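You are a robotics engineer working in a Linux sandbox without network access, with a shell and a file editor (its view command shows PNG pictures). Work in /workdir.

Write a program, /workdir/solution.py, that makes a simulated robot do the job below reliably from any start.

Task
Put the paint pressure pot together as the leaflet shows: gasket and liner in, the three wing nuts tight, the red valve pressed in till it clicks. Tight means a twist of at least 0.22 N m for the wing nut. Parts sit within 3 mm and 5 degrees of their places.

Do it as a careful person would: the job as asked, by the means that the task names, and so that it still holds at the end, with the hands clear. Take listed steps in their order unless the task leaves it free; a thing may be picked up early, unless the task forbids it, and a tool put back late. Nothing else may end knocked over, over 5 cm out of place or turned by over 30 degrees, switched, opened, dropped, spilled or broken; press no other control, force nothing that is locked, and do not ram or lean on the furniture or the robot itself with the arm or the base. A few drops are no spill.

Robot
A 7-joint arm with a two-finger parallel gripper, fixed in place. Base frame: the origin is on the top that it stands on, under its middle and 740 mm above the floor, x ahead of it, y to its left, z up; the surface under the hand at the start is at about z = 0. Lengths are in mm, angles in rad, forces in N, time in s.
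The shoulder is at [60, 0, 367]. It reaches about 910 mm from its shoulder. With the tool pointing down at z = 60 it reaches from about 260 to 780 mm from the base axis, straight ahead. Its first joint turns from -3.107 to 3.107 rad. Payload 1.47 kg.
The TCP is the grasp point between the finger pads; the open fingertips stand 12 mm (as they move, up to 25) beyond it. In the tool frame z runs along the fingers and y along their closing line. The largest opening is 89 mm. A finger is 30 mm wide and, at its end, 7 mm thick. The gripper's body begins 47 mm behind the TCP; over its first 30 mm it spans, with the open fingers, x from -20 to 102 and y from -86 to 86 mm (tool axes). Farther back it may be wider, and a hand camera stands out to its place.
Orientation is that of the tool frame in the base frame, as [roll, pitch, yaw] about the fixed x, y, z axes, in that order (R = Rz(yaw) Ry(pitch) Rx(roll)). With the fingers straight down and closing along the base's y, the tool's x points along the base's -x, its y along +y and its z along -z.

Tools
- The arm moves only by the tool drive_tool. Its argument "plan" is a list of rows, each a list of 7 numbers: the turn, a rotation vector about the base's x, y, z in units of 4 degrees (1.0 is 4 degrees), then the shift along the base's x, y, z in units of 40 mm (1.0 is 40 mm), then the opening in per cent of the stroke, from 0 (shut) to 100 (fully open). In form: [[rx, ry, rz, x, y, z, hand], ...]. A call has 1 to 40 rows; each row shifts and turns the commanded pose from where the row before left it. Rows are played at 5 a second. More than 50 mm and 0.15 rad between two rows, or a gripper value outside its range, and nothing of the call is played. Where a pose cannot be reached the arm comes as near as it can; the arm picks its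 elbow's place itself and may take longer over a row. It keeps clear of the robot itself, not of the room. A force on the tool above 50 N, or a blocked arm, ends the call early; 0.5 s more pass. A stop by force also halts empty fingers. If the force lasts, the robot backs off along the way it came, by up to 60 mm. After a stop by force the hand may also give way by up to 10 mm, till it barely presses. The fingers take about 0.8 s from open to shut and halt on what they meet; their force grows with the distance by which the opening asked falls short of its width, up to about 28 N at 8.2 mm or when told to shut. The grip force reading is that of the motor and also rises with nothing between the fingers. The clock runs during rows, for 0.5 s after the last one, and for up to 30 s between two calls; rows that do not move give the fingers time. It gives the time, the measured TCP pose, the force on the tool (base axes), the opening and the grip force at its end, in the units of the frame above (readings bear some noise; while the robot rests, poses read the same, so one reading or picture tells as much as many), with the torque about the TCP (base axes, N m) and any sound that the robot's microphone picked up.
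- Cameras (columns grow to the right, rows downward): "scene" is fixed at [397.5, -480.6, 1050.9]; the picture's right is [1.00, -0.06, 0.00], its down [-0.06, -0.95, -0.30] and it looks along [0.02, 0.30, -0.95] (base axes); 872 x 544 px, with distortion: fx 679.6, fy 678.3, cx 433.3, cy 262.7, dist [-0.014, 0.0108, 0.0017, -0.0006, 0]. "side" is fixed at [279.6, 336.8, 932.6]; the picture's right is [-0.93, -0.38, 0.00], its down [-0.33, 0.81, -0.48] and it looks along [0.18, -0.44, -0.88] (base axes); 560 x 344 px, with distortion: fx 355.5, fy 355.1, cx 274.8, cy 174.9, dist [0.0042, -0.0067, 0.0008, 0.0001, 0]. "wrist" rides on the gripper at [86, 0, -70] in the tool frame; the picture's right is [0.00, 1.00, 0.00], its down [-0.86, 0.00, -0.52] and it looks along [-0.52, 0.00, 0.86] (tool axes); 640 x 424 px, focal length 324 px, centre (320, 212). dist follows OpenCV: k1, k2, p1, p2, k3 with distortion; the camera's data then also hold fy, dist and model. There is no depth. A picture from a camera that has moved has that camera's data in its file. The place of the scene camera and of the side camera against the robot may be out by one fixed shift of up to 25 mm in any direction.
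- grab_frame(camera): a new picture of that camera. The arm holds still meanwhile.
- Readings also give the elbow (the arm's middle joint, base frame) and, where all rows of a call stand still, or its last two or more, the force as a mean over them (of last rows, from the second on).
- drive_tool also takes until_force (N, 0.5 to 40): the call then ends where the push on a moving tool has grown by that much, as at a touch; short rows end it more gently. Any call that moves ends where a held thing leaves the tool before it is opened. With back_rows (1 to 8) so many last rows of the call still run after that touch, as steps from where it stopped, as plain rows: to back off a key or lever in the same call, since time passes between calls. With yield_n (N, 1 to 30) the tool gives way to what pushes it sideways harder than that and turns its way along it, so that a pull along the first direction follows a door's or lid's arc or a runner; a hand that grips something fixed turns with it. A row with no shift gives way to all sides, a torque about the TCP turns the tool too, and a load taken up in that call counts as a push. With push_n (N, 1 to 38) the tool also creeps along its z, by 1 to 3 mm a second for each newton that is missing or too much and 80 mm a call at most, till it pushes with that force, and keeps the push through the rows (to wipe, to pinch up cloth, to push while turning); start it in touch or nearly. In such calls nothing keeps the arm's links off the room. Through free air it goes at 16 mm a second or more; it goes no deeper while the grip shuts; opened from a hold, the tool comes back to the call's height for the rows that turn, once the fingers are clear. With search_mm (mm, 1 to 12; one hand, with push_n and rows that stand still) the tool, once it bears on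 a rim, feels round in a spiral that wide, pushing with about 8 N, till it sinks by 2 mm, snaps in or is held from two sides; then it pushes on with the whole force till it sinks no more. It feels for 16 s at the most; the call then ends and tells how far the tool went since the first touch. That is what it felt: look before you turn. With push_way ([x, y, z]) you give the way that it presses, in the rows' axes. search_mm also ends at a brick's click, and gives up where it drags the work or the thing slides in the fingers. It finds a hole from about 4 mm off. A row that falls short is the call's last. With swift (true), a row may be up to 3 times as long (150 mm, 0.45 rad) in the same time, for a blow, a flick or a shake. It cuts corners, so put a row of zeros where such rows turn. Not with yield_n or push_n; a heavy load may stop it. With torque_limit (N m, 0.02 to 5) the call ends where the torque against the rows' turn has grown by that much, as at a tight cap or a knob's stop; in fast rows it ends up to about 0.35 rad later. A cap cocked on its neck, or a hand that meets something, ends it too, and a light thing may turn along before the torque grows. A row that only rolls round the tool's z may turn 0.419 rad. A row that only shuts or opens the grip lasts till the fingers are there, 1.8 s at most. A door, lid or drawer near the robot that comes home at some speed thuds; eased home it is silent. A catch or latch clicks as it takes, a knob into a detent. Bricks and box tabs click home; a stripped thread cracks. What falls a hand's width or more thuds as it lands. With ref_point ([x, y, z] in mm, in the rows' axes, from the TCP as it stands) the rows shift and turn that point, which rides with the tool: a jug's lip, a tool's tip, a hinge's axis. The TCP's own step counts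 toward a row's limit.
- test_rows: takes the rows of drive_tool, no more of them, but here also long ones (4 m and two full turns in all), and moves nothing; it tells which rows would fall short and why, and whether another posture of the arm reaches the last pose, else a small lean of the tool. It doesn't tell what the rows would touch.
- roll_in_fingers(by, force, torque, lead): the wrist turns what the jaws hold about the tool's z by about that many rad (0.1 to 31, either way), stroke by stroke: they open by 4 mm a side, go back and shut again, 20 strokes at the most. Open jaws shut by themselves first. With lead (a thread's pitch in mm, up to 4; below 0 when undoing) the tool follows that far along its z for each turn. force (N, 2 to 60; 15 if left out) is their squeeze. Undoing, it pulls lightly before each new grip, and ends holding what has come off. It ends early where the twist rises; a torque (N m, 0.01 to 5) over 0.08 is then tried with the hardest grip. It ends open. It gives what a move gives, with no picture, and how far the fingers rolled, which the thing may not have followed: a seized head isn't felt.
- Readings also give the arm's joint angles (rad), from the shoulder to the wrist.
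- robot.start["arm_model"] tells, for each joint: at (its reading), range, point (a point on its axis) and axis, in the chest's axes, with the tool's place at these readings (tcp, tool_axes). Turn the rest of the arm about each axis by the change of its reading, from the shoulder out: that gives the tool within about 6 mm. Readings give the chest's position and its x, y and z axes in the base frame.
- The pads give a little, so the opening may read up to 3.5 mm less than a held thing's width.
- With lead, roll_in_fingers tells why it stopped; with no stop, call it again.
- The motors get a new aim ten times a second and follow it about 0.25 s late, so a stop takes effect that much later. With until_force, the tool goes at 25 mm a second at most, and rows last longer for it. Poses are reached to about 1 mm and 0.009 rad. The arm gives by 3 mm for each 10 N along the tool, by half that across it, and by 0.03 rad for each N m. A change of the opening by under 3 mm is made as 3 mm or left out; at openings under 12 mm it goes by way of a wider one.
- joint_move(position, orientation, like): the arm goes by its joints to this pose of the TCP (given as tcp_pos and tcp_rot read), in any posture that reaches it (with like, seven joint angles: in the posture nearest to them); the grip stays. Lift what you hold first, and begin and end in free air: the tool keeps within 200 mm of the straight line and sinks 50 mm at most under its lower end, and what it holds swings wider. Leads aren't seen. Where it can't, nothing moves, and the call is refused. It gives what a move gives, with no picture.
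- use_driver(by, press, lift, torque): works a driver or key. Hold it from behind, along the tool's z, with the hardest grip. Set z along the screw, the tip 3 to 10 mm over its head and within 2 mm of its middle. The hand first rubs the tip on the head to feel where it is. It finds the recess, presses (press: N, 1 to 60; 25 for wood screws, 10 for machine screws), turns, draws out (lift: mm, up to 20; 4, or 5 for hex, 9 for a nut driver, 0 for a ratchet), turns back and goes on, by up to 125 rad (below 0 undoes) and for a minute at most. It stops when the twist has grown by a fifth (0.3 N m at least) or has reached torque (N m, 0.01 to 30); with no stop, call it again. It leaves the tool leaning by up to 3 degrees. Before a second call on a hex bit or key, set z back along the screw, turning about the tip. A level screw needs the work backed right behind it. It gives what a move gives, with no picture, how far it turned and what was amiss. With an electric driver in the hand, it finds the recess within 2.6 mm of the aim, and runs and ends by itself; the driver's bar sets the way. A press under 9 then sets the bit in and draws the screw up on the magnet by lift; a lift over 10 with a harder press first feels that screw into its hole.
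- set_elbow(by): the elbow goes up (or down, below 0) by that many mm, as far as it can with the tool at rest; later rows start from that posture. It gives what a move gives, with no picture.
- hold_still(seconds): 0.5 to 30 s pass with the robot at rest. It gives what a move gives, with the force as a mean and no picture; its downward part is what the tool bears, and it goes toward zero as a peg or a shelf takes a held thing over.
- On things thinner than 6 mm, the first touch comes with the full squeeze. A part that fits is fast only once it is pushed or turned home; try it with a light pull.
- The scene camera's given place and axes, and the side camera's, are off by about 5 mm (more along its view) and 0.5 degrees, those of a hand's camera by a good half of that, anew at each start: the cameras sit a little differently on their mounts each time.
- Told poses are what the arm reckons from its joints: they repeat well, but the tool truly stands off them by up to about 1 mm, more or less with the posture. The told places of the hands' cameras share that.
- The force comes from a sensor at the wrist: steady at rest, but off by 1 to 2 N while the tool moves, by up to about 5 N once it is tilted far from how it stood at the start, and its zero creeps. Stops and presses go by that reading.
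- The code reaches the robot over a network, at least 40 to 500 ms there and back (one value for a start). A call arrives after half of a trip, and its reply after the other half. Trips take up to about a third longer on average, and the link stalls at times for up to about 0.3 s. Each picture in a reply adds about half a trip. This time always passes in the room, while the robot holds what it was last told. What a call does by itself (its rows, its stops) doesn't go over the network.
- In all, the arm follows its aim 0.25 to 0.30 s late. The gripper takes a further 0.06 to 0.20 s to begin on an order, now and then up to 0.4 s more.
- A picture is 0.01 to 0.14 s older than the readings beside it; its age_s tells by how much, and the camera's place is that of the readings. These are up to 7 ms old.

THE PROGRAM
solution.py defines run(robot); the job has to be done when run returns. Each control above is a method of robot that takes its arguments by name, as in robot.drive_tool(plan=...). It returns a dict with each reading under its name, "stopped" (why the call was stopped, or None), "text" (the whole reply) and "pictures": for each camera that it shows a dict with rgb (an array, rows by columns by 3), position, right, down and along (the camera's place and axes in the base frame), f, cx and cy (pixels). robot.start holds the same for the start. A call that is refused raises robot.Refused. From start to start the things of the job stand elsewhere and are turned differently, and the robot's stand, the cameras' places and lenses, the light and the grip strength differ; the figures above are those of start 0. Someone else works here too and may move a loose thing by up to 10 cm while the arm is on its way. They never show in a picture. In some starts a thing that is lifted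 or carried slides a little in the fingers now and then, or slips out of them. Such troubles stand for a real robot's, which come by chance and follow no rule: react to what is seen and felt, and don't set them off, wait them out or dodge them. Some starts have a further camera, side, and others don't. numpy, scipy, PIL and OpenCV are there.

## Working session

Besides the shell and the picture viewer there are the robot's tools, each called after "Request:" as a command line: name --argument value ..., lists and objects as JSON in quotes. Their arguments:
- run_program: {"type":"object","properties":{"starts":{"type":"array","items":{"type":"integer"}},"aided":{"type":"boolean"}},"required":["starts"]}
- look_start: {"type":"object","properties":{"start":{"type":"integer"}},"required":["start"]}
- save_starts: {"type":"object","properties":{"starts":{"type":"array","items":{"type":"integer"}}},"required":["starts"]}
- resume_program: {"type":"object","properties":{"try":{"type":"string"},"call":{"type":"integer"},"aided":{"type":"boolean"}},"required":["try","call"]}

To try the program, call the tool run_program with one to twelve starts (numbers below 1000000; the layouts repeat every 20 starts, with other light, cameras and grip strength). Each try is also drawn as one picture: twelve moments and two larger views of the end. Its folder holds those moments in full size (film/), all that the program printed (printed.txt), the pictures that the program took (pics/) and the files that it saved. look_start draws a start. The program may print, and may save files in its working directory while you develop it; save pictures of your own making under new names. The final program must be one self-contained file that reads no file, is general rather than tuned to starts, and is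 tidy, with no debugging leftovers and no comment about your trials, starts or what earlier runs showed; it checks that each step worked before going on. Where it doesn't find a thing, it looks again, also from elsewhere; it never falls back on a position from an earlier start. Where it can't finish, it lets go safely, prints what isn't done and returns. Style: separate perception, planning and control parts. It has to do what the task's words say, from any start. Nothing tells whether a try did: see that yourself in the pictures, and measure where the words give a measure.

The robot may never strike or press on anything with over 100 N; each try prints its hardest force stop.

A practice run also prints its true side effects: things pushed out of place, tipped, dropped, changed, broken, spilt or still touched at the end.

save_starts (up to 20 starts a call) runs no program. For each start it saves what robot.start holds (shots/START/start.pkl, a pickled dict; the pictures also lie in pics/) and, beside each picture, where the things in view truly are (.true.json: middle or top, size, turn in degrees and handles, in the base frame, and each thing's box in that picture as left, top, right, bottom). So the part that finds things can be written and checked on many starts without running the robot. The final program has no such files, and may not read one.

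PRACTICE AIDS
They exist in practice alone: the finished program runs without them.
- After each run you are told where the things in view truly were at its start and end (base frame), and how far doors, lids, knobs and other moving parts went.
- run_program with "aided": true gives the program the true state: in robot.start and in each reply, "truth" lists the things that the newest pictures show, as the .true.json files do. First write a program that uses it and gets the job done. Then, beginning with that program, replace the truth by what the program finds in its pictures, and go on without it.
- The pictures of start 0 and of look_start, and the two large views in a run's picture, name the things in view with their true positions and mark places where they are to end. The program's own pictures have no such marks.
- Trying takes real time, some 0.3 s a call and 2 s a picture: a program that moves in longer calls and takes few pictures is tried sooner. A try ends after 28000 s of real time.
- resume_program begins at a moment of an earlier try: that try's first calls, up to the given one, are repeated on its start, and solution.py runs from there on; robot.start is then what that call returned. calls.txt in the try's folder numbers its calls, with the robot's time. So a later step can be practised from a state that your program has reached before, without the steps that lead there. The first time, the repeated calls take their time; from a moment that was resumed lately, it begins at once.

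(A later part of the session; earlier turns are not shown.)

```bash
cd /workdir && cat src/20_see.py
```

```text
# ======================================================================================
# Perception
# ======================================================================================

DIRECTIONS = 8
FAINT, POSSIBLE, LIKELY, SURE, CERTAIN = 0.3, 0.42, 0.52, 0.62, 0.72
MAT_TINT = np.float32([-0.21, -0.12])
FREE = (30, 30, 30, 0.5, 0.5, 0.5)
LEVEL = (30, 30, 0.05, 1e-4, 1e-4, 0.5)
UPRIGHT = (30, 30, 30, 1e-4, 1e-4, 0.5)
IN_FINGERS = (0.5, 0.3, 0.7, 0.03, 0.1, 0.1)
BY_ITS_WALL = (3, 0.6, 5, 0.1, 0.1, 0.1)
BENCH = ((20, 960), (-800, 700))
LOW_LIFTS, HIGH_LIFTS = (0, 9, 18), (92, 101, 110, 119, 128)
STRAY, MAT_CELL = 140, 10


class Camera:
    """What is learnt about the hand camera: the error of its told place, and the mat's colour in it."""

    def __init__(self):
        self.error, self.mat = np.eye(4), None

    def learn_mat(self, views):
        tints = np.vstack([view.tint[::4, ::4].reshape(-1, 2) for view in views])
        self.mat = np.median(tints[(tints[:, 0] < -0.08) & (tints[:, 1] < 0.05)], 0)


class View:
    """One picture of the hand camera."""

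    def __init__(self, picture, camera, tool, opening):
        axes = Rotation.from_matrix(np.c_[picture["right"], picture["down"], picture["along"]]).as_matrix()
        self.told, self.camera, self.tool, self.opening = pose(picture["position"], axes), camera, tool, opening
        self.focal, self.centre = picture["f"], np.array([picture["cx"], picture["cy"]]) - 0.5
        self.image = cv2.GaussianBlur(picture["rgb"].astype(np.float32), (0, 0), 0.7)
        self.size = np.array(self.image.shape[1::-1])

    @property
    def frame(self):
        return self.told @ self.camera.error

    @property
    def eye(self):
        return self.frame[:3, 3]

    @property
    def tint(self):
        """Red and blue against green, as logarithms."""
        logs = np.log(self.image + 8)
        return logs[..., ::2] - logs[..., 1:2]

    def project(self, points):
        local = apply(inverse(self.frame), points)
        depth = np.maximum(local[..., 2], 10)
        return local[..., :2] * (self.focal / depth)[..., None] + self.centre, depth

    def shows(self, point, radius=0):
        pixel, depth = self.project(point)
        return depth > radius + 10 and np.all(np.abs(pixel - self.centre) < self.size / 2 + radius * self.focal / depth)

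    def colours(self):
        """For each colour, the pixels that may be of it."""
        red, blue = np.moveaxis(self.tint - self.camera.mat + MAT_TINT, -1, 0)
        light = self.image[..., 1]
        neutral = (np.abs(red + 0.025) < 0.1) & (np.abs(blue + 0.02) < 0.1)
        kinds = {MAT: np.hypot(red - MAT_TINT[0], blue - MAT_TINT[1]) < 0.07,
                 WOOD: (np.abs(red - 0.24) < 0.14) & (np.abs(blue + 0.4) < 0.26),
                 BLUE: (red < -0.05) & (blue > 0.04),
                 RED: (red > 0.3) & (red + blue > 0.2),
                 BRASS: (red < 0.7) & (blue < -0.35 - np.maximum(red, 0)),
                 GREY: neutral | (light > 240),
                 BLACK: neutral & (light < 0.9 * np.median(light[::4, ::4]))}
        inked = (cv2.morphologyEx(light, cv2.MORPH_BLACKHAT, np.ones((7, 7))) > 0.15 * light + 5).astype(np.float32)
        kinds[PRINT] = (kinds[GREY] | kinds[BLUE]) & (cv2.blur(inked, (41, 41)) > 0.02)
        return np.dstack([kinds[colour] for colour in sorted(kinds)])

    def misfit(self):
        """Per pixel, the distance (quarter pixels) from an edge of each direction, then 0 or 255 for each colour."""
        dx, dy = (cv2.Sobel(self.image, -1, *order, scale=1 / 8) for order in ((1, 0), (0, 1)))
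        xx, yy, xy = (cv2.GaussianBlur((a * b).sum(-1), (3, 3), 0.6) for a, b in ((dx, dx), (dy, dy), (dx, dy)))
        strength, across = np.sqrt(np.hypot(xx - yy, 2 * xy)), np.arctan2(2 * xy, xx - yy) / 2
        floor = 1.2 + 2.5 * np.median(strength[::3, ::3])
        ridge = cv2.Canny(*((32 * strength * part(across)).astype(np.int16) for part in (np.cos, np.sin)),
                          32 * floor, 48 * floor, L2gradient=True) > 0
        strength, across = strength[ridge], across[ridge]
        planes, cross = [], cv2.getStructuringElement(cv2.MORPH_CROSS, (3, 3))
        for i in range(DIRECTIONS):
            off = np.abs(wrap(across - i * np.pi / DIRECTIONS, np.pi))
            plane = np.full(ridge.shape, 255, np.uint8)
            plane[ridge] = np.where(off < 22 * DEG, np.clip(6 - 2 * strength / floor, 0, 4), 255)
            for _ in range(24):
                plane = cv2.min(plane, cv2.min(cv2.add(cv2.erode(plane, cross), 4), cv2.add(cv2.erode(plane, None), 6)))
            planes.append(plane)
        return np.dstack(planes + [np.where(self.colours, 0, 255).astype(np.uint8)])

    def cover(self, things):
        """Per pixel, the depth behind which these things or the fingers hide whatever is there."""
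        depths = np.full(self.size[::-1], 1e6, np.float32)
        for thing in things:
            skin = apply(thing.pose, thing.model.skin)
            pixels, depth = self.project(skin[(skin[:, 2] > 10) | (thing.model.skin_colours != WOOD)])
            inside = np.all((pixels >= 0) & (pixels <= self.size - 1), 1) & (depth > 40)
            if inside.any():
                dots, (x, y) = np.full_like(depths, 1e6), np.rint(pixels[inside]).astype(int).T
                np.minimum.at(dots, (y, x), depth[inside] + 2 * thing.model.step)
                width = int(0.75 * thing.model.step * self.focal / np.percentile(depth[inside], 10) + 1)
                depths = np.minimum(depths, cv2.erode(dots, np.ones((2 * width + 1,) * 2, np.uint8)))
        for box in finger_boxes(self.opening):
            corners = grid(*box)
            for part in (corners, corners[4:]):
                pixels, depth = self.project(apply(self.tool, part))
                mask = cv2.fillConvexPoly(np.zeros(depths.shape, np.uint8), cv2.convexHull(pixels.astype(np.int32)), 1)
                np.minimum(depths, depth.max(), out=depths, where=cv2.dilate(mask, None, iterations=3) > 0)
        return depths

    def depths_of_level(self, height):
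        """Per pixel, the depth at which its ray comes down to that height."""
        x, y = ((np.arange(size) - centre) / self.focal for size, centre in zip(self.size, self.centre))
        right, down, along, above = self.frame[2]
        return (height - above) / np.minimum(right * x + down * y[:, None] + along, -0.01)

    def unhidden(self, cover, pixels, depth):
        x, y = np.moveaxis(np.clip(np.rint(pixels), 0, self.size - 1).astype(int), -1, 0)
        return np.all((pixels > 3) & (pixels < self.size - 4), -1) & (depth < cover[y, x])

    def normals(self, points, tangents):
        along = unit(self.project(points + 0.1 * tangents)[0] - self.project(points)[0])
        return along[..., ::-1] * [1, -1]

    def nearest_edges(self, pixels, normals, reach):
        """How far along each normal the likeliest edge lies, and a weight for it."""
        steps, profile = np.arange(-reach - 1, reach + 1.01, 0.5), 0
        line = (pixels[:, None] + steps[:, None] * normals[:, None]).astype(np.float32)
        for aside in (-0.7, 0.7):
            beside = line + (aside * normals[:, None, ::-1] * [1, -1]).astype(np.float32)
            profile = profile + cv2.remap(self.image, beside, None, cv2.INTER_CUBIC, borderMode=cv2.BORDER_REPLICATE)
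        slope, steps = norm(profile[:, 2:] - profile[:, :-2]) / 2, steps[2:-2]
        before, here, after = slope[:, :-2], slope[:, 1:-1], slope[:, 2:]
        merit = ((here >= before) & (here > after) & (here > 4)) * np.sqrt(here) * np.exp(-1.5 * (steps / reach) ** 2)
        best = np.arange(len(pixels)), merit.argmax(1)
        before, here, after = before[best], here[best], after[best]
        offsets = steps[best[1]] + 0.25 * (before - after) / np.minimum(before - 2 * here + after, -1e-6)
        return offsets * (merit[best] > 0), np.minimum(1, here / 15) * (merit[best] > 0)


def around(point, span):
    """A square region, as ranges of x and y."""
    return [(centre - span, centre + span) for centre in point[:2]]


def direction_planes(normals):
    return np.rint(np.arctan2(normals[..., 1], normals[..., 0]) * DIRECTIONS / np.pi).astype(int) % DIRECTIONS


class Finder:
    """Fits models to a set of views in which some other things are already known."""

    def __init__(self, views, known):
        self.views, self.known = [(view, view.cover(known)) for view in views], known

    def _showing(self, model, middle):
        return [(view, cover) for view, cover in self.views if view.shows(middle, model.radius / 3)]

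    @staticmethod
    def _edges(model, frame, view, cover):
        index = model.visible_edges(apply(inverse(frame), view.eye))
        return index[view.unhidden(cover, *view.project(apply(frame, model.points[index])))]

    @staticmethod
    def _true_coloured(model, frame, view, normals):
        """Which faces show their own colour, rather than mirror the bench."""
        sight, normals = unit(apply(frame, model.middle) - view.eye), normals @ frame[:3, :3].T
        facing = normals @ sight
        return (facing < 0) & (sight[2] - 2 * facing * normals[:, 2] > -0.2) | (not model.shiny)

    def support(self, model, frame):
        """The share of the model's edges and colours that the views bear out at this pose."""
        found, sought = np.zeros(2), np.array([10.0, 2.0])
        for view, cover in self._showing(model, apply(frame, model.middle)):
            index = self._edges(model, frame, view, cover)
            points = apply(frame, model.points[index])
            x, y = np.rint(view.project(points)[0]).astype(int).T
            planes = direction_planes(view.normals(points, model.tangents[index] @ frame[:3, :3].T))
            edges = np.clip(1.5 - view.misfit[y, x, planes] / 8, 0, 1)
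            left, right = (self._true_coloured(model, frame, view, side[index]) for side in (model.left, model.right))
            weights = np.where(left | right, 1, 0.3)
            index = model.visible_skin(apply(inverse(frame), view.eye))
            index = index[self._true_coloured(model, frame, view, model.skin_normals[index])]
            pixels, depth = view.project(apply(frame, model.skin[index]))
            seen = view.unhidden(cover, pixels, depth)
            x, y = np.rint(pixels[seen]).astype(int).T
            colours = view.colours[y, x, model.skin_colours[index[seen]]]
            found += edges @ weights, colours.sum()
            sought += weights.sum(), len(colours)
        edges, colours = found / sought
        return edges * min(1.0, 0.4 + colours)

    def refine(self, model, start, reach, slack=FREE, axes=(EX, EY, EZ), calibrate=False):
        """Draws the model's edges onto the pictures' from up to `reach` mm off.

        `slack` is how far the pose may shift along the axes and turn about them. With `calibrate`, the camera's
        error is fitted too.
        """
        frame, views = start, self._showing(model, apply(start, model.middle))
        spreads, axes = np.r_[slack, np.repeat([4, 0.008], 3) * (1 if calibrate else 1e-5)], np.kron(np.eye(4), axes)
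        stiffness = axes.T @ np.diag(4 / spreads ** 2) @ axes
        for turn, share in enumerate((1, 1, 0.7, 0.5, 0.3, 0.15, 0, 0)):
            if turn % 3 == 0:
                samples = [self._edges(model, frame, view, cover) for view, cover in views]
            rows = [self._equations(model, frame, view, index, share * reach)
                    for (view, _), index in zip(views, samples) if len(index)]
            if not rows:
                return Thing(model, start)
            rows, camera, middle = np.vstack(rows), views[0][0].camera, apply(frame, model.middle)
            jacobian, (offsets, weights, scales), change = rows[:, :12], rows[:, 12:].T, np.zeros(12)
            strayed = np.r_[middle - apply(start, model.middle), rotvec(frame[:3, :3] @ start[:3, :3].T),
                            calibrate * camera.error[:3, 3], calibrate * rotvec(camera.error[:3, :3])]
            for _ in range(4):
                weighted = jacobian.T * weights / (1 + ((offsets - jacobian @ change) / scales) ** 2)
                change = np.linalg.solve(weighted @ jacobian + stiffness, weighted @ offsets - stiffness @ strayed)
            frame = shifted(turned(frame, rot(change[3:6]), middle), change[:3])
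            if calibrate:
                camera.error = camera.error @ pose(change[6:9], rot(change[9:]))
        return Thing(model, frame, self.support(model, frame))

    @staticmethod
    def _equations(model, frame, view, index, reach):
        """Per edge sample: its motion across the edge with the pose and with the camera, offset, weight, scale."""
        points = apply(frame, model.points[index])
        pixels, depth = view.project(points)
        normals = view.normals(points, model.tangents[index] @ frame[:3, :3].T)
        reach = np.clip(np.rint(reach * view.focal / depth.mean()), 2, 16)
        offsets, weights = view.nearest_edges(pixels, normals, reach)
        local = apply(inverse(view.frame), points)
        pull = np.c_[normals, -np.sum(normals * local[:, :2], 1) / depth] * (view.focal / depth)[:, None]
        shift = pull @ view.frame[:3, :3].T
        return np.c_[shift, np.cross(points - apply(frame, model.middle), shift), -pull, -np.cross(local, pull),
                     offsets, weights, np.full(len(index), reach / 4)]

    def _colour_peaks(self, model, region, height, count):
        """The places in a region (x and y ranges) where the views agree on a patch of the model's colour."""
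        axes = [np.arange(low, high, model.patch / 4) for low, high in region]
        places = grid(*axes, [height])
        total, weight = np.zeros(len(places)), np.full(len(places), 0.5)
        for view, cover in self.views:
            pixels, depth = view.project(places)
            seen = np.flatnonzero(np.all((pixels > 0) & (pixels < view.size), 1))
            free, shares = cover > view.depths_of_level(height), []
            sums = cv2.integral(np.dstack([view.colours[..., model.colour] & free, free]).astype(np.uint8))
            for scale in (1.1, 2.4):
                half = (scale * model.patch * view.focal / depth[seen])[:, None]
                (x0, y0), (x1, y1) = (np.clip(pixels[seen] + 1 + d, 0, view.size).astype(int).T for d in (-half, half))
                shares.append((sums[y1, x1] - sums[y0, x1] - sums[y1, x0] + sums[y0, x0]) / (2 * half) ** 2)
            (inner, open_inner), (outer, open_outer) = shares[0].T, shares[1].T
            excess = inner / (open_inner + 0.05) - 1.5 * outer / (open_outer + 0.05)
            total[seen] += open_inner * np.sqrt(np.maximum(excess, 0))
            weight[seen] += open_inner
        merit = (total / weight).reshape(len(axes[0]), -1)
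        peaks = np.flatnonzero((merit == ndimage.maximum_filter(merit, 9)) & (merit > 0.08))
        return places[peaks[np.argsort(-merit.ravel()[peaks])][:count]] * [1, 1, 0]

    def evidence(self, model, frames, shifts, tolerance):
        """How strongly the views speak for each of the poses (columns) under each of the shifts (rows)."""
        total, middles = np.zeros((len(shifts), len(frames))), frames[:, :3] @ np.r_[model.middle, 1]
        middle, axes = middles.mean(0), frames[:, :3, :3].transpose(0, 2, 1)
        for view, cover in self._showing(model, middle):
            directions = np.rint(4 * unit(np.einsum("nij,nj->ni", axes, view.eye - middles))).astype(int)
            samples = np.array([model.template(tuple(d)) for d in directions.tolist()])
            points = samples[..., :3] @ axes + frames[:, None, :3, 3]
            planes = direction_planes(view.normals(points, samples[..., 3:6] @ axes))
            planes[:, EDGE_SAMPLES:] = DIRECTIONS + samples[:, EDGE_SAMPLES:, 6]
            pixel, depth = view.project(middle)
            pixels = np.clip(np.rint(view.project(points)[0]), -200, view.size + 200).astype(int)
            moves = np.clip(np.rint(view.project(middle + shifts)[0] - pixel), -200, 200).astype(int)
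            low, high = pixels.min((0, 1)) + moves.min(0), pixels.max((0, 1)) + moves.max(0) + 1
            (x0, y0), (x1, y1) = np.clip(low, 0, view.size), np.clip(high, 0, view.size)
            if x0 == x1 or y0 == y1:
                continue
            worth = 100 * np.clip(1 - np.arange(256) / 4 / min(1.5 + tolerance * view.focal / depth, 24), 0, 1) - 25
            table = np.zeros((*(high - low)[::-1], view.misfit.shape[2]), np.int8)
            table[y0 - low[1]:y1 - low[1], x0 - low[0]:x1 - low[0]] = (
                cv2.LUT(view.misfit[y0:y1, x0:x1], worth.astype(np.int8)) * (cover[y0:y1, x0:x1, None] > depth))
            strides = np.array([1, table.shape[1]]) * table.shape[2]
            index = (pixels - low) @ strides + planes
            for row, move in zip(total, moves @ strides):
                found = table.take(index + move)
                row += found[:, :-RIM_SAMPLES].sum(1, dtype=np.int16) - found[:, -RIM_SAMPLES:].sum(1, dtype=np.int16)
        return total

    def _guesses(self, model, frames, span, lifts, count):
        """The best few unlike poses among these, each tried at the lifts and shifted sideways by up to `span`."""
        aside = np.linspace(-span, span, 13)
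        frames, shifts = shifted(frames, EZ * np.mean(lifts)), grid(aside, aside, lifts - np.mean(lifts))
        evidence, guesses = self.evidence(model, frames, shifts, span / 4), []
        evidence = np.c_[evidence.max(0), shifts[evidence.argmax(0)]]
        frames[:, :3, 3] += evidence[:, 1:]
        while len(frames) and len(guesses) < count:
            best = evidence[:, 0].argmax()
            guesses.append((evidence[best, 0], frames[best]))
            unlike = mismatch(model, frames, frames[best]) > 0.35 * model.radius
            frames, evidence = frames[unlike], evidence[unlike]
        return guesses

    def find(self, model, region, lifts=(0,), tilts=(0,), peaks=0, wanted=1):
        """Distinct fits of the model in a region, the best first; its lowest point is at about one of the lifts.

        It is sought at so many patches of its colour, or with no number given, all over the region.
        """
        resting = np.array([model.resting(r) for r in model.rotations(tilts, (10 if len(tilts) == 1 else 17) * DEG)])
        if peaks:
            height = np.median(lifts) + np.median(resting[:, 2] @ np.r_[model.patch_middle, 1])
            regions = [around(peak, 0.5 * model.radius) for peak in self._colour_peaks(model, region, height, peaks)]
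        else:
            regions = [region]
        tile, guesses = min(model.radius, 160), []
        for area in regions:
            places = grid(*(low + (high - low) * fractions(high - low, tile) for low, high in area), [0])
            local = [guess for place in places
                     for guess in self._guesses(model, pose(place) @ resting, 0.6 * tile, lifts, 6)]
            local.sort(key=lambda guess: -guess[0])
            guesses += [(evidence * 0.9 ** rank, frame) for rank, (evidence, frame) in enumerate(local)]
        fits, slack = [], FREE if len(model.tilts) else LEVEL
        for _, guess in sorted(guesses, key=lambda guess: -guess[0])[:8 * wanted]:
            middle, sure = apply(guess, model.middle), [fit for fit in fits if fit.support > SURE]
            if len(sure) < wanted and all(norm(middle - fit.middle) > model.radius for fit in sure):
                nearby = pose(middle * [1, 1, 0]) @ resting
                nearby = nearby[turn_between(model, nearby, guess) < 22 * DEG]
                (_, guess), = self._guesses(model, nearby, 0.25 * tile, lifts, 1)
                fit = self.refine(model, guess, tile / 7, slack)
                fits += [] if self._clashes(fit) else [fit]
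        return distinct(fits)

    def polish(self, fit):
        """A last, fine fit; it is taken as upright where the views bear that out about as well."""
        fit = self.refine(fit.model, fit.pose, 1)
        if tilt(fit.pose) > 35 * DEG:
            return fit
        upright = self.refine(fit.model, turned(fit.pose, swing(fit.pose[:3, 2], EZ), fit.middle), 2, UPRIGHT)
        return upright if tilt(fit.pose) * fit.model.radius < 1 or upright.support > fit.support - 0.01 else fit

    def _clashes(self, fit):
        core = apply(fit.pose, fit.model.skin - 0.5 * fit.model.step * fit.model.skin_normals)
        return any(np.mean(thing.distance(core) < 0) > 0.3 for thing in self.known)


def credit(fit):
    """Support, less a little for tilt: of two poses that look alike, the upright one is likelier."""
    return fit.support - 0.03 * tilt(fit.pose)


def best_of(fits):
    return max(fits, key=credit)


def distinct(fits):
    """The fits, best first, less those that overlap a better one."""
    fits = sorted(fits, key=credit, reverse=True)
    return [fit for i, fit in enumerate(fits) if all(norm(fit.middle - f.middle) > fit.model.radius for f in fits[:i])]


def turn_between(model, frames, frame):
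    """The angle between each of some poses and another one, given the model's symmetry."""
    r = frame[:3, :3].T @ frames[..., :3, :3]
    twist = np.arctan2(r[..., 1, 0] - r[..., 0, 1], r[..., 0, 0] + r[..., 1, 1])
    return np.hypot(np.arccos(np.clip(r[..., 2, 2], -1, 1)), wrap(twist, model.period) if model.period else 0)


def mismatch(model, frames, frame):
    """About how far the model's outline at each of some poses lies from that at another one."""
    shift = norm((frames - frame) @ np.r_[model.middle, 1])
    return np.hypot(shift, 0.7 * model.radius * turn_between(model, frames, frame))
```

```bash
cd /workdir && cat src/25_bench.py src/40_control.py
```

```text
def aligned(frame, other, period):
    """A frame turned about its own z, by whole periods or (period 0) freely, to come nearest to another."""
    r = frame[:3, :3].T @ other[:3, :3]
    twist = np.arctan2(r[1, 0] - r[0, 1], r[0, 0] + r[1, 1])
    return frame @ spin(twist - wrap(twist, period) if period else twist)


def see_in_hand(view, model, held):
    """The fit, in the tool frame, of a part that the fingers are thought to hold at that pose.

    One picture tells little about the distance, so a slide downward is taken to be likelier than any other shift.
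    """
    finder, expected, closing = Finder([view], []), view.tool @ held, view.tool[:3, 1]
    down = unit(closing * closing[2] - EZ)
    axes = np.array([np.cross(closing, down), closing, down])
    slack, sags = (BY_ITS_WALL, range(-21, 22, 7)) if model is GASKET else (IN_FINGERS, [0])

    def likelihood(fit):
        slide = np.clip((fit.middle - apply(expected, model.middle)) @ down, 0, 10)
        stray = mismatch(model, fit.pose, shifted(expected, slide * down))
        return fit.support - (0.7 * stray + 0.1 * slide) / model.radius

    fits = [finder.refine(model, shifted(expected, slide * down), 1.5, slack, axes) for slide in np.arange(0, 10, 1.5)]
    if max(map(likelihood, fits)) < SURE:
        pads, turns = EZ * (fingertip(view.opening) - 10), grid(sags, range(-30, 31, 5), [0]) * DEG
        starts = view.tool @ [turned(held, rot(turn), pads) for turn in turns]
        shifts = grid(np.arange(-10, 11), [0], np.arange(-6, 13, 3)) @ axes
        evidence = finder.evidence(model, starts, shifts, 1.5)
        for column in {len(starts) // 2, *np.argsort(-evidence.max(0))[:4]}:
            start = shifted(starts[column], shifts[evidence[:, column].argmax()])
            fits.append(finder.refine(model, start, 2.5, slack, axes))
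    fit = finder.refine(model, max(fits, key=likelihood).pose, 1, slack, axes)
    return Thing(model, inverse(view.tool) @ fit.pose, fit.support)


class Bench:
    """What is known of the bench: its bare mat, the fixtures, the pot, the parts on it and the loose ones."""

    def __init__(self):
        self.mat, self.pot = None, None
        self.fixtures, self.fitted, self.loose = [Thing(ROBOT_FOOT, pose(), 1)], [], []

    def things(self, *left_out):
        everything = (*self.fixtures, self.pot, *self.fitted, *self.loose)
        return [thing for thing in everything if thing and thing.support > POSSIBLE and thing not in left_out]

    def forget(self, thing):
        self.loose = [other for other in self.loose if other is not thing]

    def put_last(self, thing):
        self.loose.sort(key=lambda other: other is thing)

    def map_mat(self, views):
        """Notes the places where most views that show them show bare mat."""
        places = grid(*(np.arange(low, high, MAT_CELL) for low, high in BENCH), [0])
        votes = np.zeros(len(places))
        for view in views:
            pixels, depth = view.project(places)
            seen = view.unhidden(view.cover([]), pixels, depth)
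            x, y = np.rint(pixels[seen]).astype(int).T
            votes[seen] += cv2.blur(view.colours[..., MAT].astype(np.float32), (7, 7))[y, x] - 0.5
        bare = (votes > 0).reshape(len(np.unique(places[:, 0])), -1)
        self.mat = places[ndimage.binary_opening(bare, np.ones((5, 5))).ravel()]

    def seek(self, model, views, region=BENCH, wanted=1, left_out=()):
        """Fits of a model in a region of the bench, the best first: upright if that will do, else at any tilt."""
        finder = Finder(views, self.things(*left_out))
        if not len(model.tilts):
            return finder.find(model, region, peaks=3)
        fits = []
        for tilts in ([0], [0, *model.tilts]):
            if sum(fit.support > SURE for fit in fits) < wanted:
                fits = distinct(fits + finder.find(model, region, LOW_LIFTS, tilts, 12 if model is NUT else 4, wanted))
        return fits

    def note_loose(self, model, views, wanted=1):
        fits = self.seek(model, views, wanted=wanted)
        self.loose += [fit for fit in fits[:wanted + 1] if fit.support > FAINT]

    def note_on_pot(self, model, views):
        """Looks for a part that has fallen onto the pot or its foot."""
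        finder = Finder(views, self.things())
        fits = self.seek(model, views, around(self.pot.middle, STRAY))
        if not any(fit.support > LIKELY for fit in fits):
            fits += finder.find(model, around(self.pot.middle, 55), HIGH_LIFTS, [0, *model.tilts])
        self.loose += [fit for fit in distinct(fits)[:2] if fit.support > POSSIBLE]

    def calibrate(self, views):
        """Fits the pot and the camera's error together."""
        finder = Finder(views, [])
        for reach in (8, 3):
            self.pot = finder.refine(POT, self.pot.pose, reach, LEVEL, calibrate=True)

    def place_pot(self, views, search=False):
        """Follows the pot, with all that is on it, in new views; False if they do not show it."""
        pot = self.pot
        fit = Finder(views, self.things(pot)).refine(POT, pot.pose, 3, LEVEL)
        if search and fit.support < SURE:
            fit = best_of([fit, *self.seek(POT, views, around(fit.middle, 2 * STRAY), left_out=(pot, *self.fitted))])
        if fit.support > (FAINT if search else LIKELY):
            before, pot.pose = pot.pose, aligned(fit.pose, pot.pose, POT.period)
            for thing in self.fitted:
                thing.pose = pot.pose @ inverse(before) @ thing.pose
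        return fit.support > LIKELY

    def place(self, thing, views):
        """Fits a part, and the things beside it, to close views; it is sought farther off if it has gone."""
        for other in self.fixtures[1:] + self.loose:
            if other is not thing and other.distance(thing.middle[None])[0] < thing.model.radius + 40:
                slack = FREE if len(other.model.tilts) else LEVEL
                fit = Finder(views, self.things(other)).refine(other.model, other.pose, 3, slack)
                if fit.support > LIKELY or other in self.loose:
                    other.pose, other.support = fit.pose, fit.support
        model, finder = thing.model, Finder(views, self.things(thing))
        lifts = thing.hull[:, 2].min() + np.array([-6, 0, 6])
        fit = finder.refine(model, thing.pose, 3)
        for tilts in ([0], [0, *model.tilts]):
            if fit.support < CERTAIN:
                fit = best_of([fit, *finder.find(model, around(thing.middle, 1), lifts, tilts)])
        if fit.support < SURE:
            strays = self.seek(model, views, around(thing.middle, STRAY), left_out=(thing,))
            fit = best_of([fit, *(stray for stray in strays if stray.support > POSSIBLE)])
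        fit = finder.polish(fit)
        thing.pose, thing.support = self.grounded(fit), fit.support
        self.loose = [other for other in self.loose
                      if other is thing or other.support > LIKELY or norm(other.middle - thing.middle) > model.radius]

    def grounded(self, fit):
        """The pose of a fit, raised if it seems to be sunk into the mat or the top of a board."""
        low = fit.hull[fit.hull[:, 2].argmin()]
        boards = any(thing.distance(np.array([[*low[:2], BOARD_TOP / 2]]))[0] < -2 for thing in self.fixtures)
        sunk = BOARD_TOP * (boards and low[2] > BOARD_TOP / 2) - low[2]
        return shifted(fit.pose, EZ * np.clip(sunk, 0, 3))

    def still_there(self, thing, view):
        fit = Finder([view], self.things(thing)).refine(thing.model, thing.pose, 1.5, LEVEL)
        return fit.support > POSSIBLE and norm(fit.middle - thing.middle) < 2


# ======================================================================================
# Control
# ======================================================================================

ROW_SHIFT, ROW_TURN, ROW_ROLL, MOST_ROWS = 40.0, 4 * DEG, 0.4, 40
TOUCH, STILL = 3.5, np.zeros(3)


class Setback(Exception):
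    """A step went wrong in a way that another attempt may mend."""


class Driver:
    """Moves the arm and the fingers, and reads the sensors; `aim` and `opening` are what was last asked for."""

    def __init__(self, robot):
        self.robot, self.reading, self.camera = robot, robot.start, Camera()
        self.aim, self.opening, self.sounds = self.tool, STROKE, []

    @property
    def tool(self):
        return pose(self.reading["tcp_pos"], Rotation.from_euler("xyz", self.reading["tcp_rot"]).as_matrix())

    @property
    def joints(self):
        return np.array(self.reading["joint angles"])

    @property
    def width(self):
        return self.reading["gripper_width"]

    @property
    def twist(self):
        return self.reading["moment"][2]

    def _call(self, control, aim, **arguments):
        """Runs one of the robot's controls, which is to end at that aim; True if it was not stopped on the way."""
        try:
            self.reading = getattr(self.robot, control)(**arguments)
        except self.robot.Refused as refusal:
            raise Setback(f"the robot refused a move ({refusal})") from refusal
        if self.reading.get("heard"):
            self.sounds.append(str(self.reading["heard"]))
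        self.aim = aim if not self.reading["stopped"] and self.is_at(aim, 4) else self.tool
        return not self.reading["stopped"]

    def is_at(self, target, tolerance):
        distance, angle = gap(self.tool, target)
        return distance < tolerance and angle < 4 * DEG

    def _rows(self, opening, turn=STILL, shift=STILL, count=1):
        return [np.r_[turn / count / ROW_TURN, shift / count / ROW_SHIFT, 100 * opening / STROKE].tolist()] * count

    def _straight(self, start, end, step):
        turn, shift = rotvec(end[:3, :3] @ start[:3, :3].T), (end - start)[:3, 3]
        return self._rows(self.opening, turn, shift, int(max(norm(shift) / step, norm(turn) / 0.12)) + 1)

    def _rolling(self, opening, angle, rate):
        """Rows that turn the hand about its own axis; above 0 is clockwise for a tool that points down."""
        return self._rows(opening, self.aim[:3, 2] * angle, count=int(abs(angle) / rate) + 1)

    def _drive(self, rows, **options):
        for first in range(0, len(rows), MOST_ROWS):
            aim, plan = self.aim, rows[first:first + MOST_ROWS]
            for row in np.array(plan):
                aim = pose(aim[:3, 3] + ROW_SHIFT * row[3:6], rot(ROW_TURN * row[:3]) @ aim[:3, :3])
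            if not self._call("drive_tool", aim, plan=plan, **options):
                return False
        return True

    def look(self):
        picture = self.robot.grab_frame(camera="wrist")["pictures"]["wrist"]
        return View(picture, self.camera, self.tool, self.width)

    def grip(self, opening):
        if opening != self.opening:
            self.opening = opening
            self._drive(self._rows(opening))

    def swing_along(self, path, joints):
        """Goes to the last of some poses by the joints or, if the robot declines that, through each of them."""
        try:
            return self._call("joint_move", path[-1], position=path[-1, :3, 3].tolist(), like=joints.tolist(),
                              orientation=Rotation.from_matrix(path[-1, :3, :3]).as_euler("xyz").tolist())
        except Setback:
            return self.follow(path)

    def move(self, target, step=20.0, **options):
        """Goes straight to a pose; False if a force stopped the tool or a load left it."""
        return self._drive(self._straight(self.aim, target, step), **options)

    def approach(self, target):
        """Goes to a pose by feel; False if the hand meets something on the way."""
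        for _ in range(2):
            self.move(target, until_force=TOUCH)
            if self.is_at(target, 2.5):
                return True
        return False

    def follow(self, path):
        return self._drive([row for a, b in zip([self.aim, *path], path) for row in self._straight(a, b, 30)])

    def stir(self, centre, radius):
        """Takes the tool round a small level circle and back to its centre."""
        self.follow([*(shifted(centre, radius * heading(angle * DEG)) for angle in range(0, 400, 36)), centre])

    def roll(self, angle, rate=ROW_ROLL, **options):
        return self._drive(self._rolling(self.opening, angle, rate), **options)

    def ratchet(self, forth, back, sink, torque):
        """Shuts, rolls forth, opens, sinks and rolls back; False, with the grip shut, if that torque stopped it."""
        rows = self._rows(0) + self._rolling(0, forth, ROW_ROLL) + self._rows(0) + self._rows(self.opening)
        rows += self._rows(self.opening, shift=-EZ * sink) + self._rolling(self.opening, -back, ROW_ROLL)
        free = self._drive(rows, torque_limit=torque)
        self.opening *= free
        return free
```

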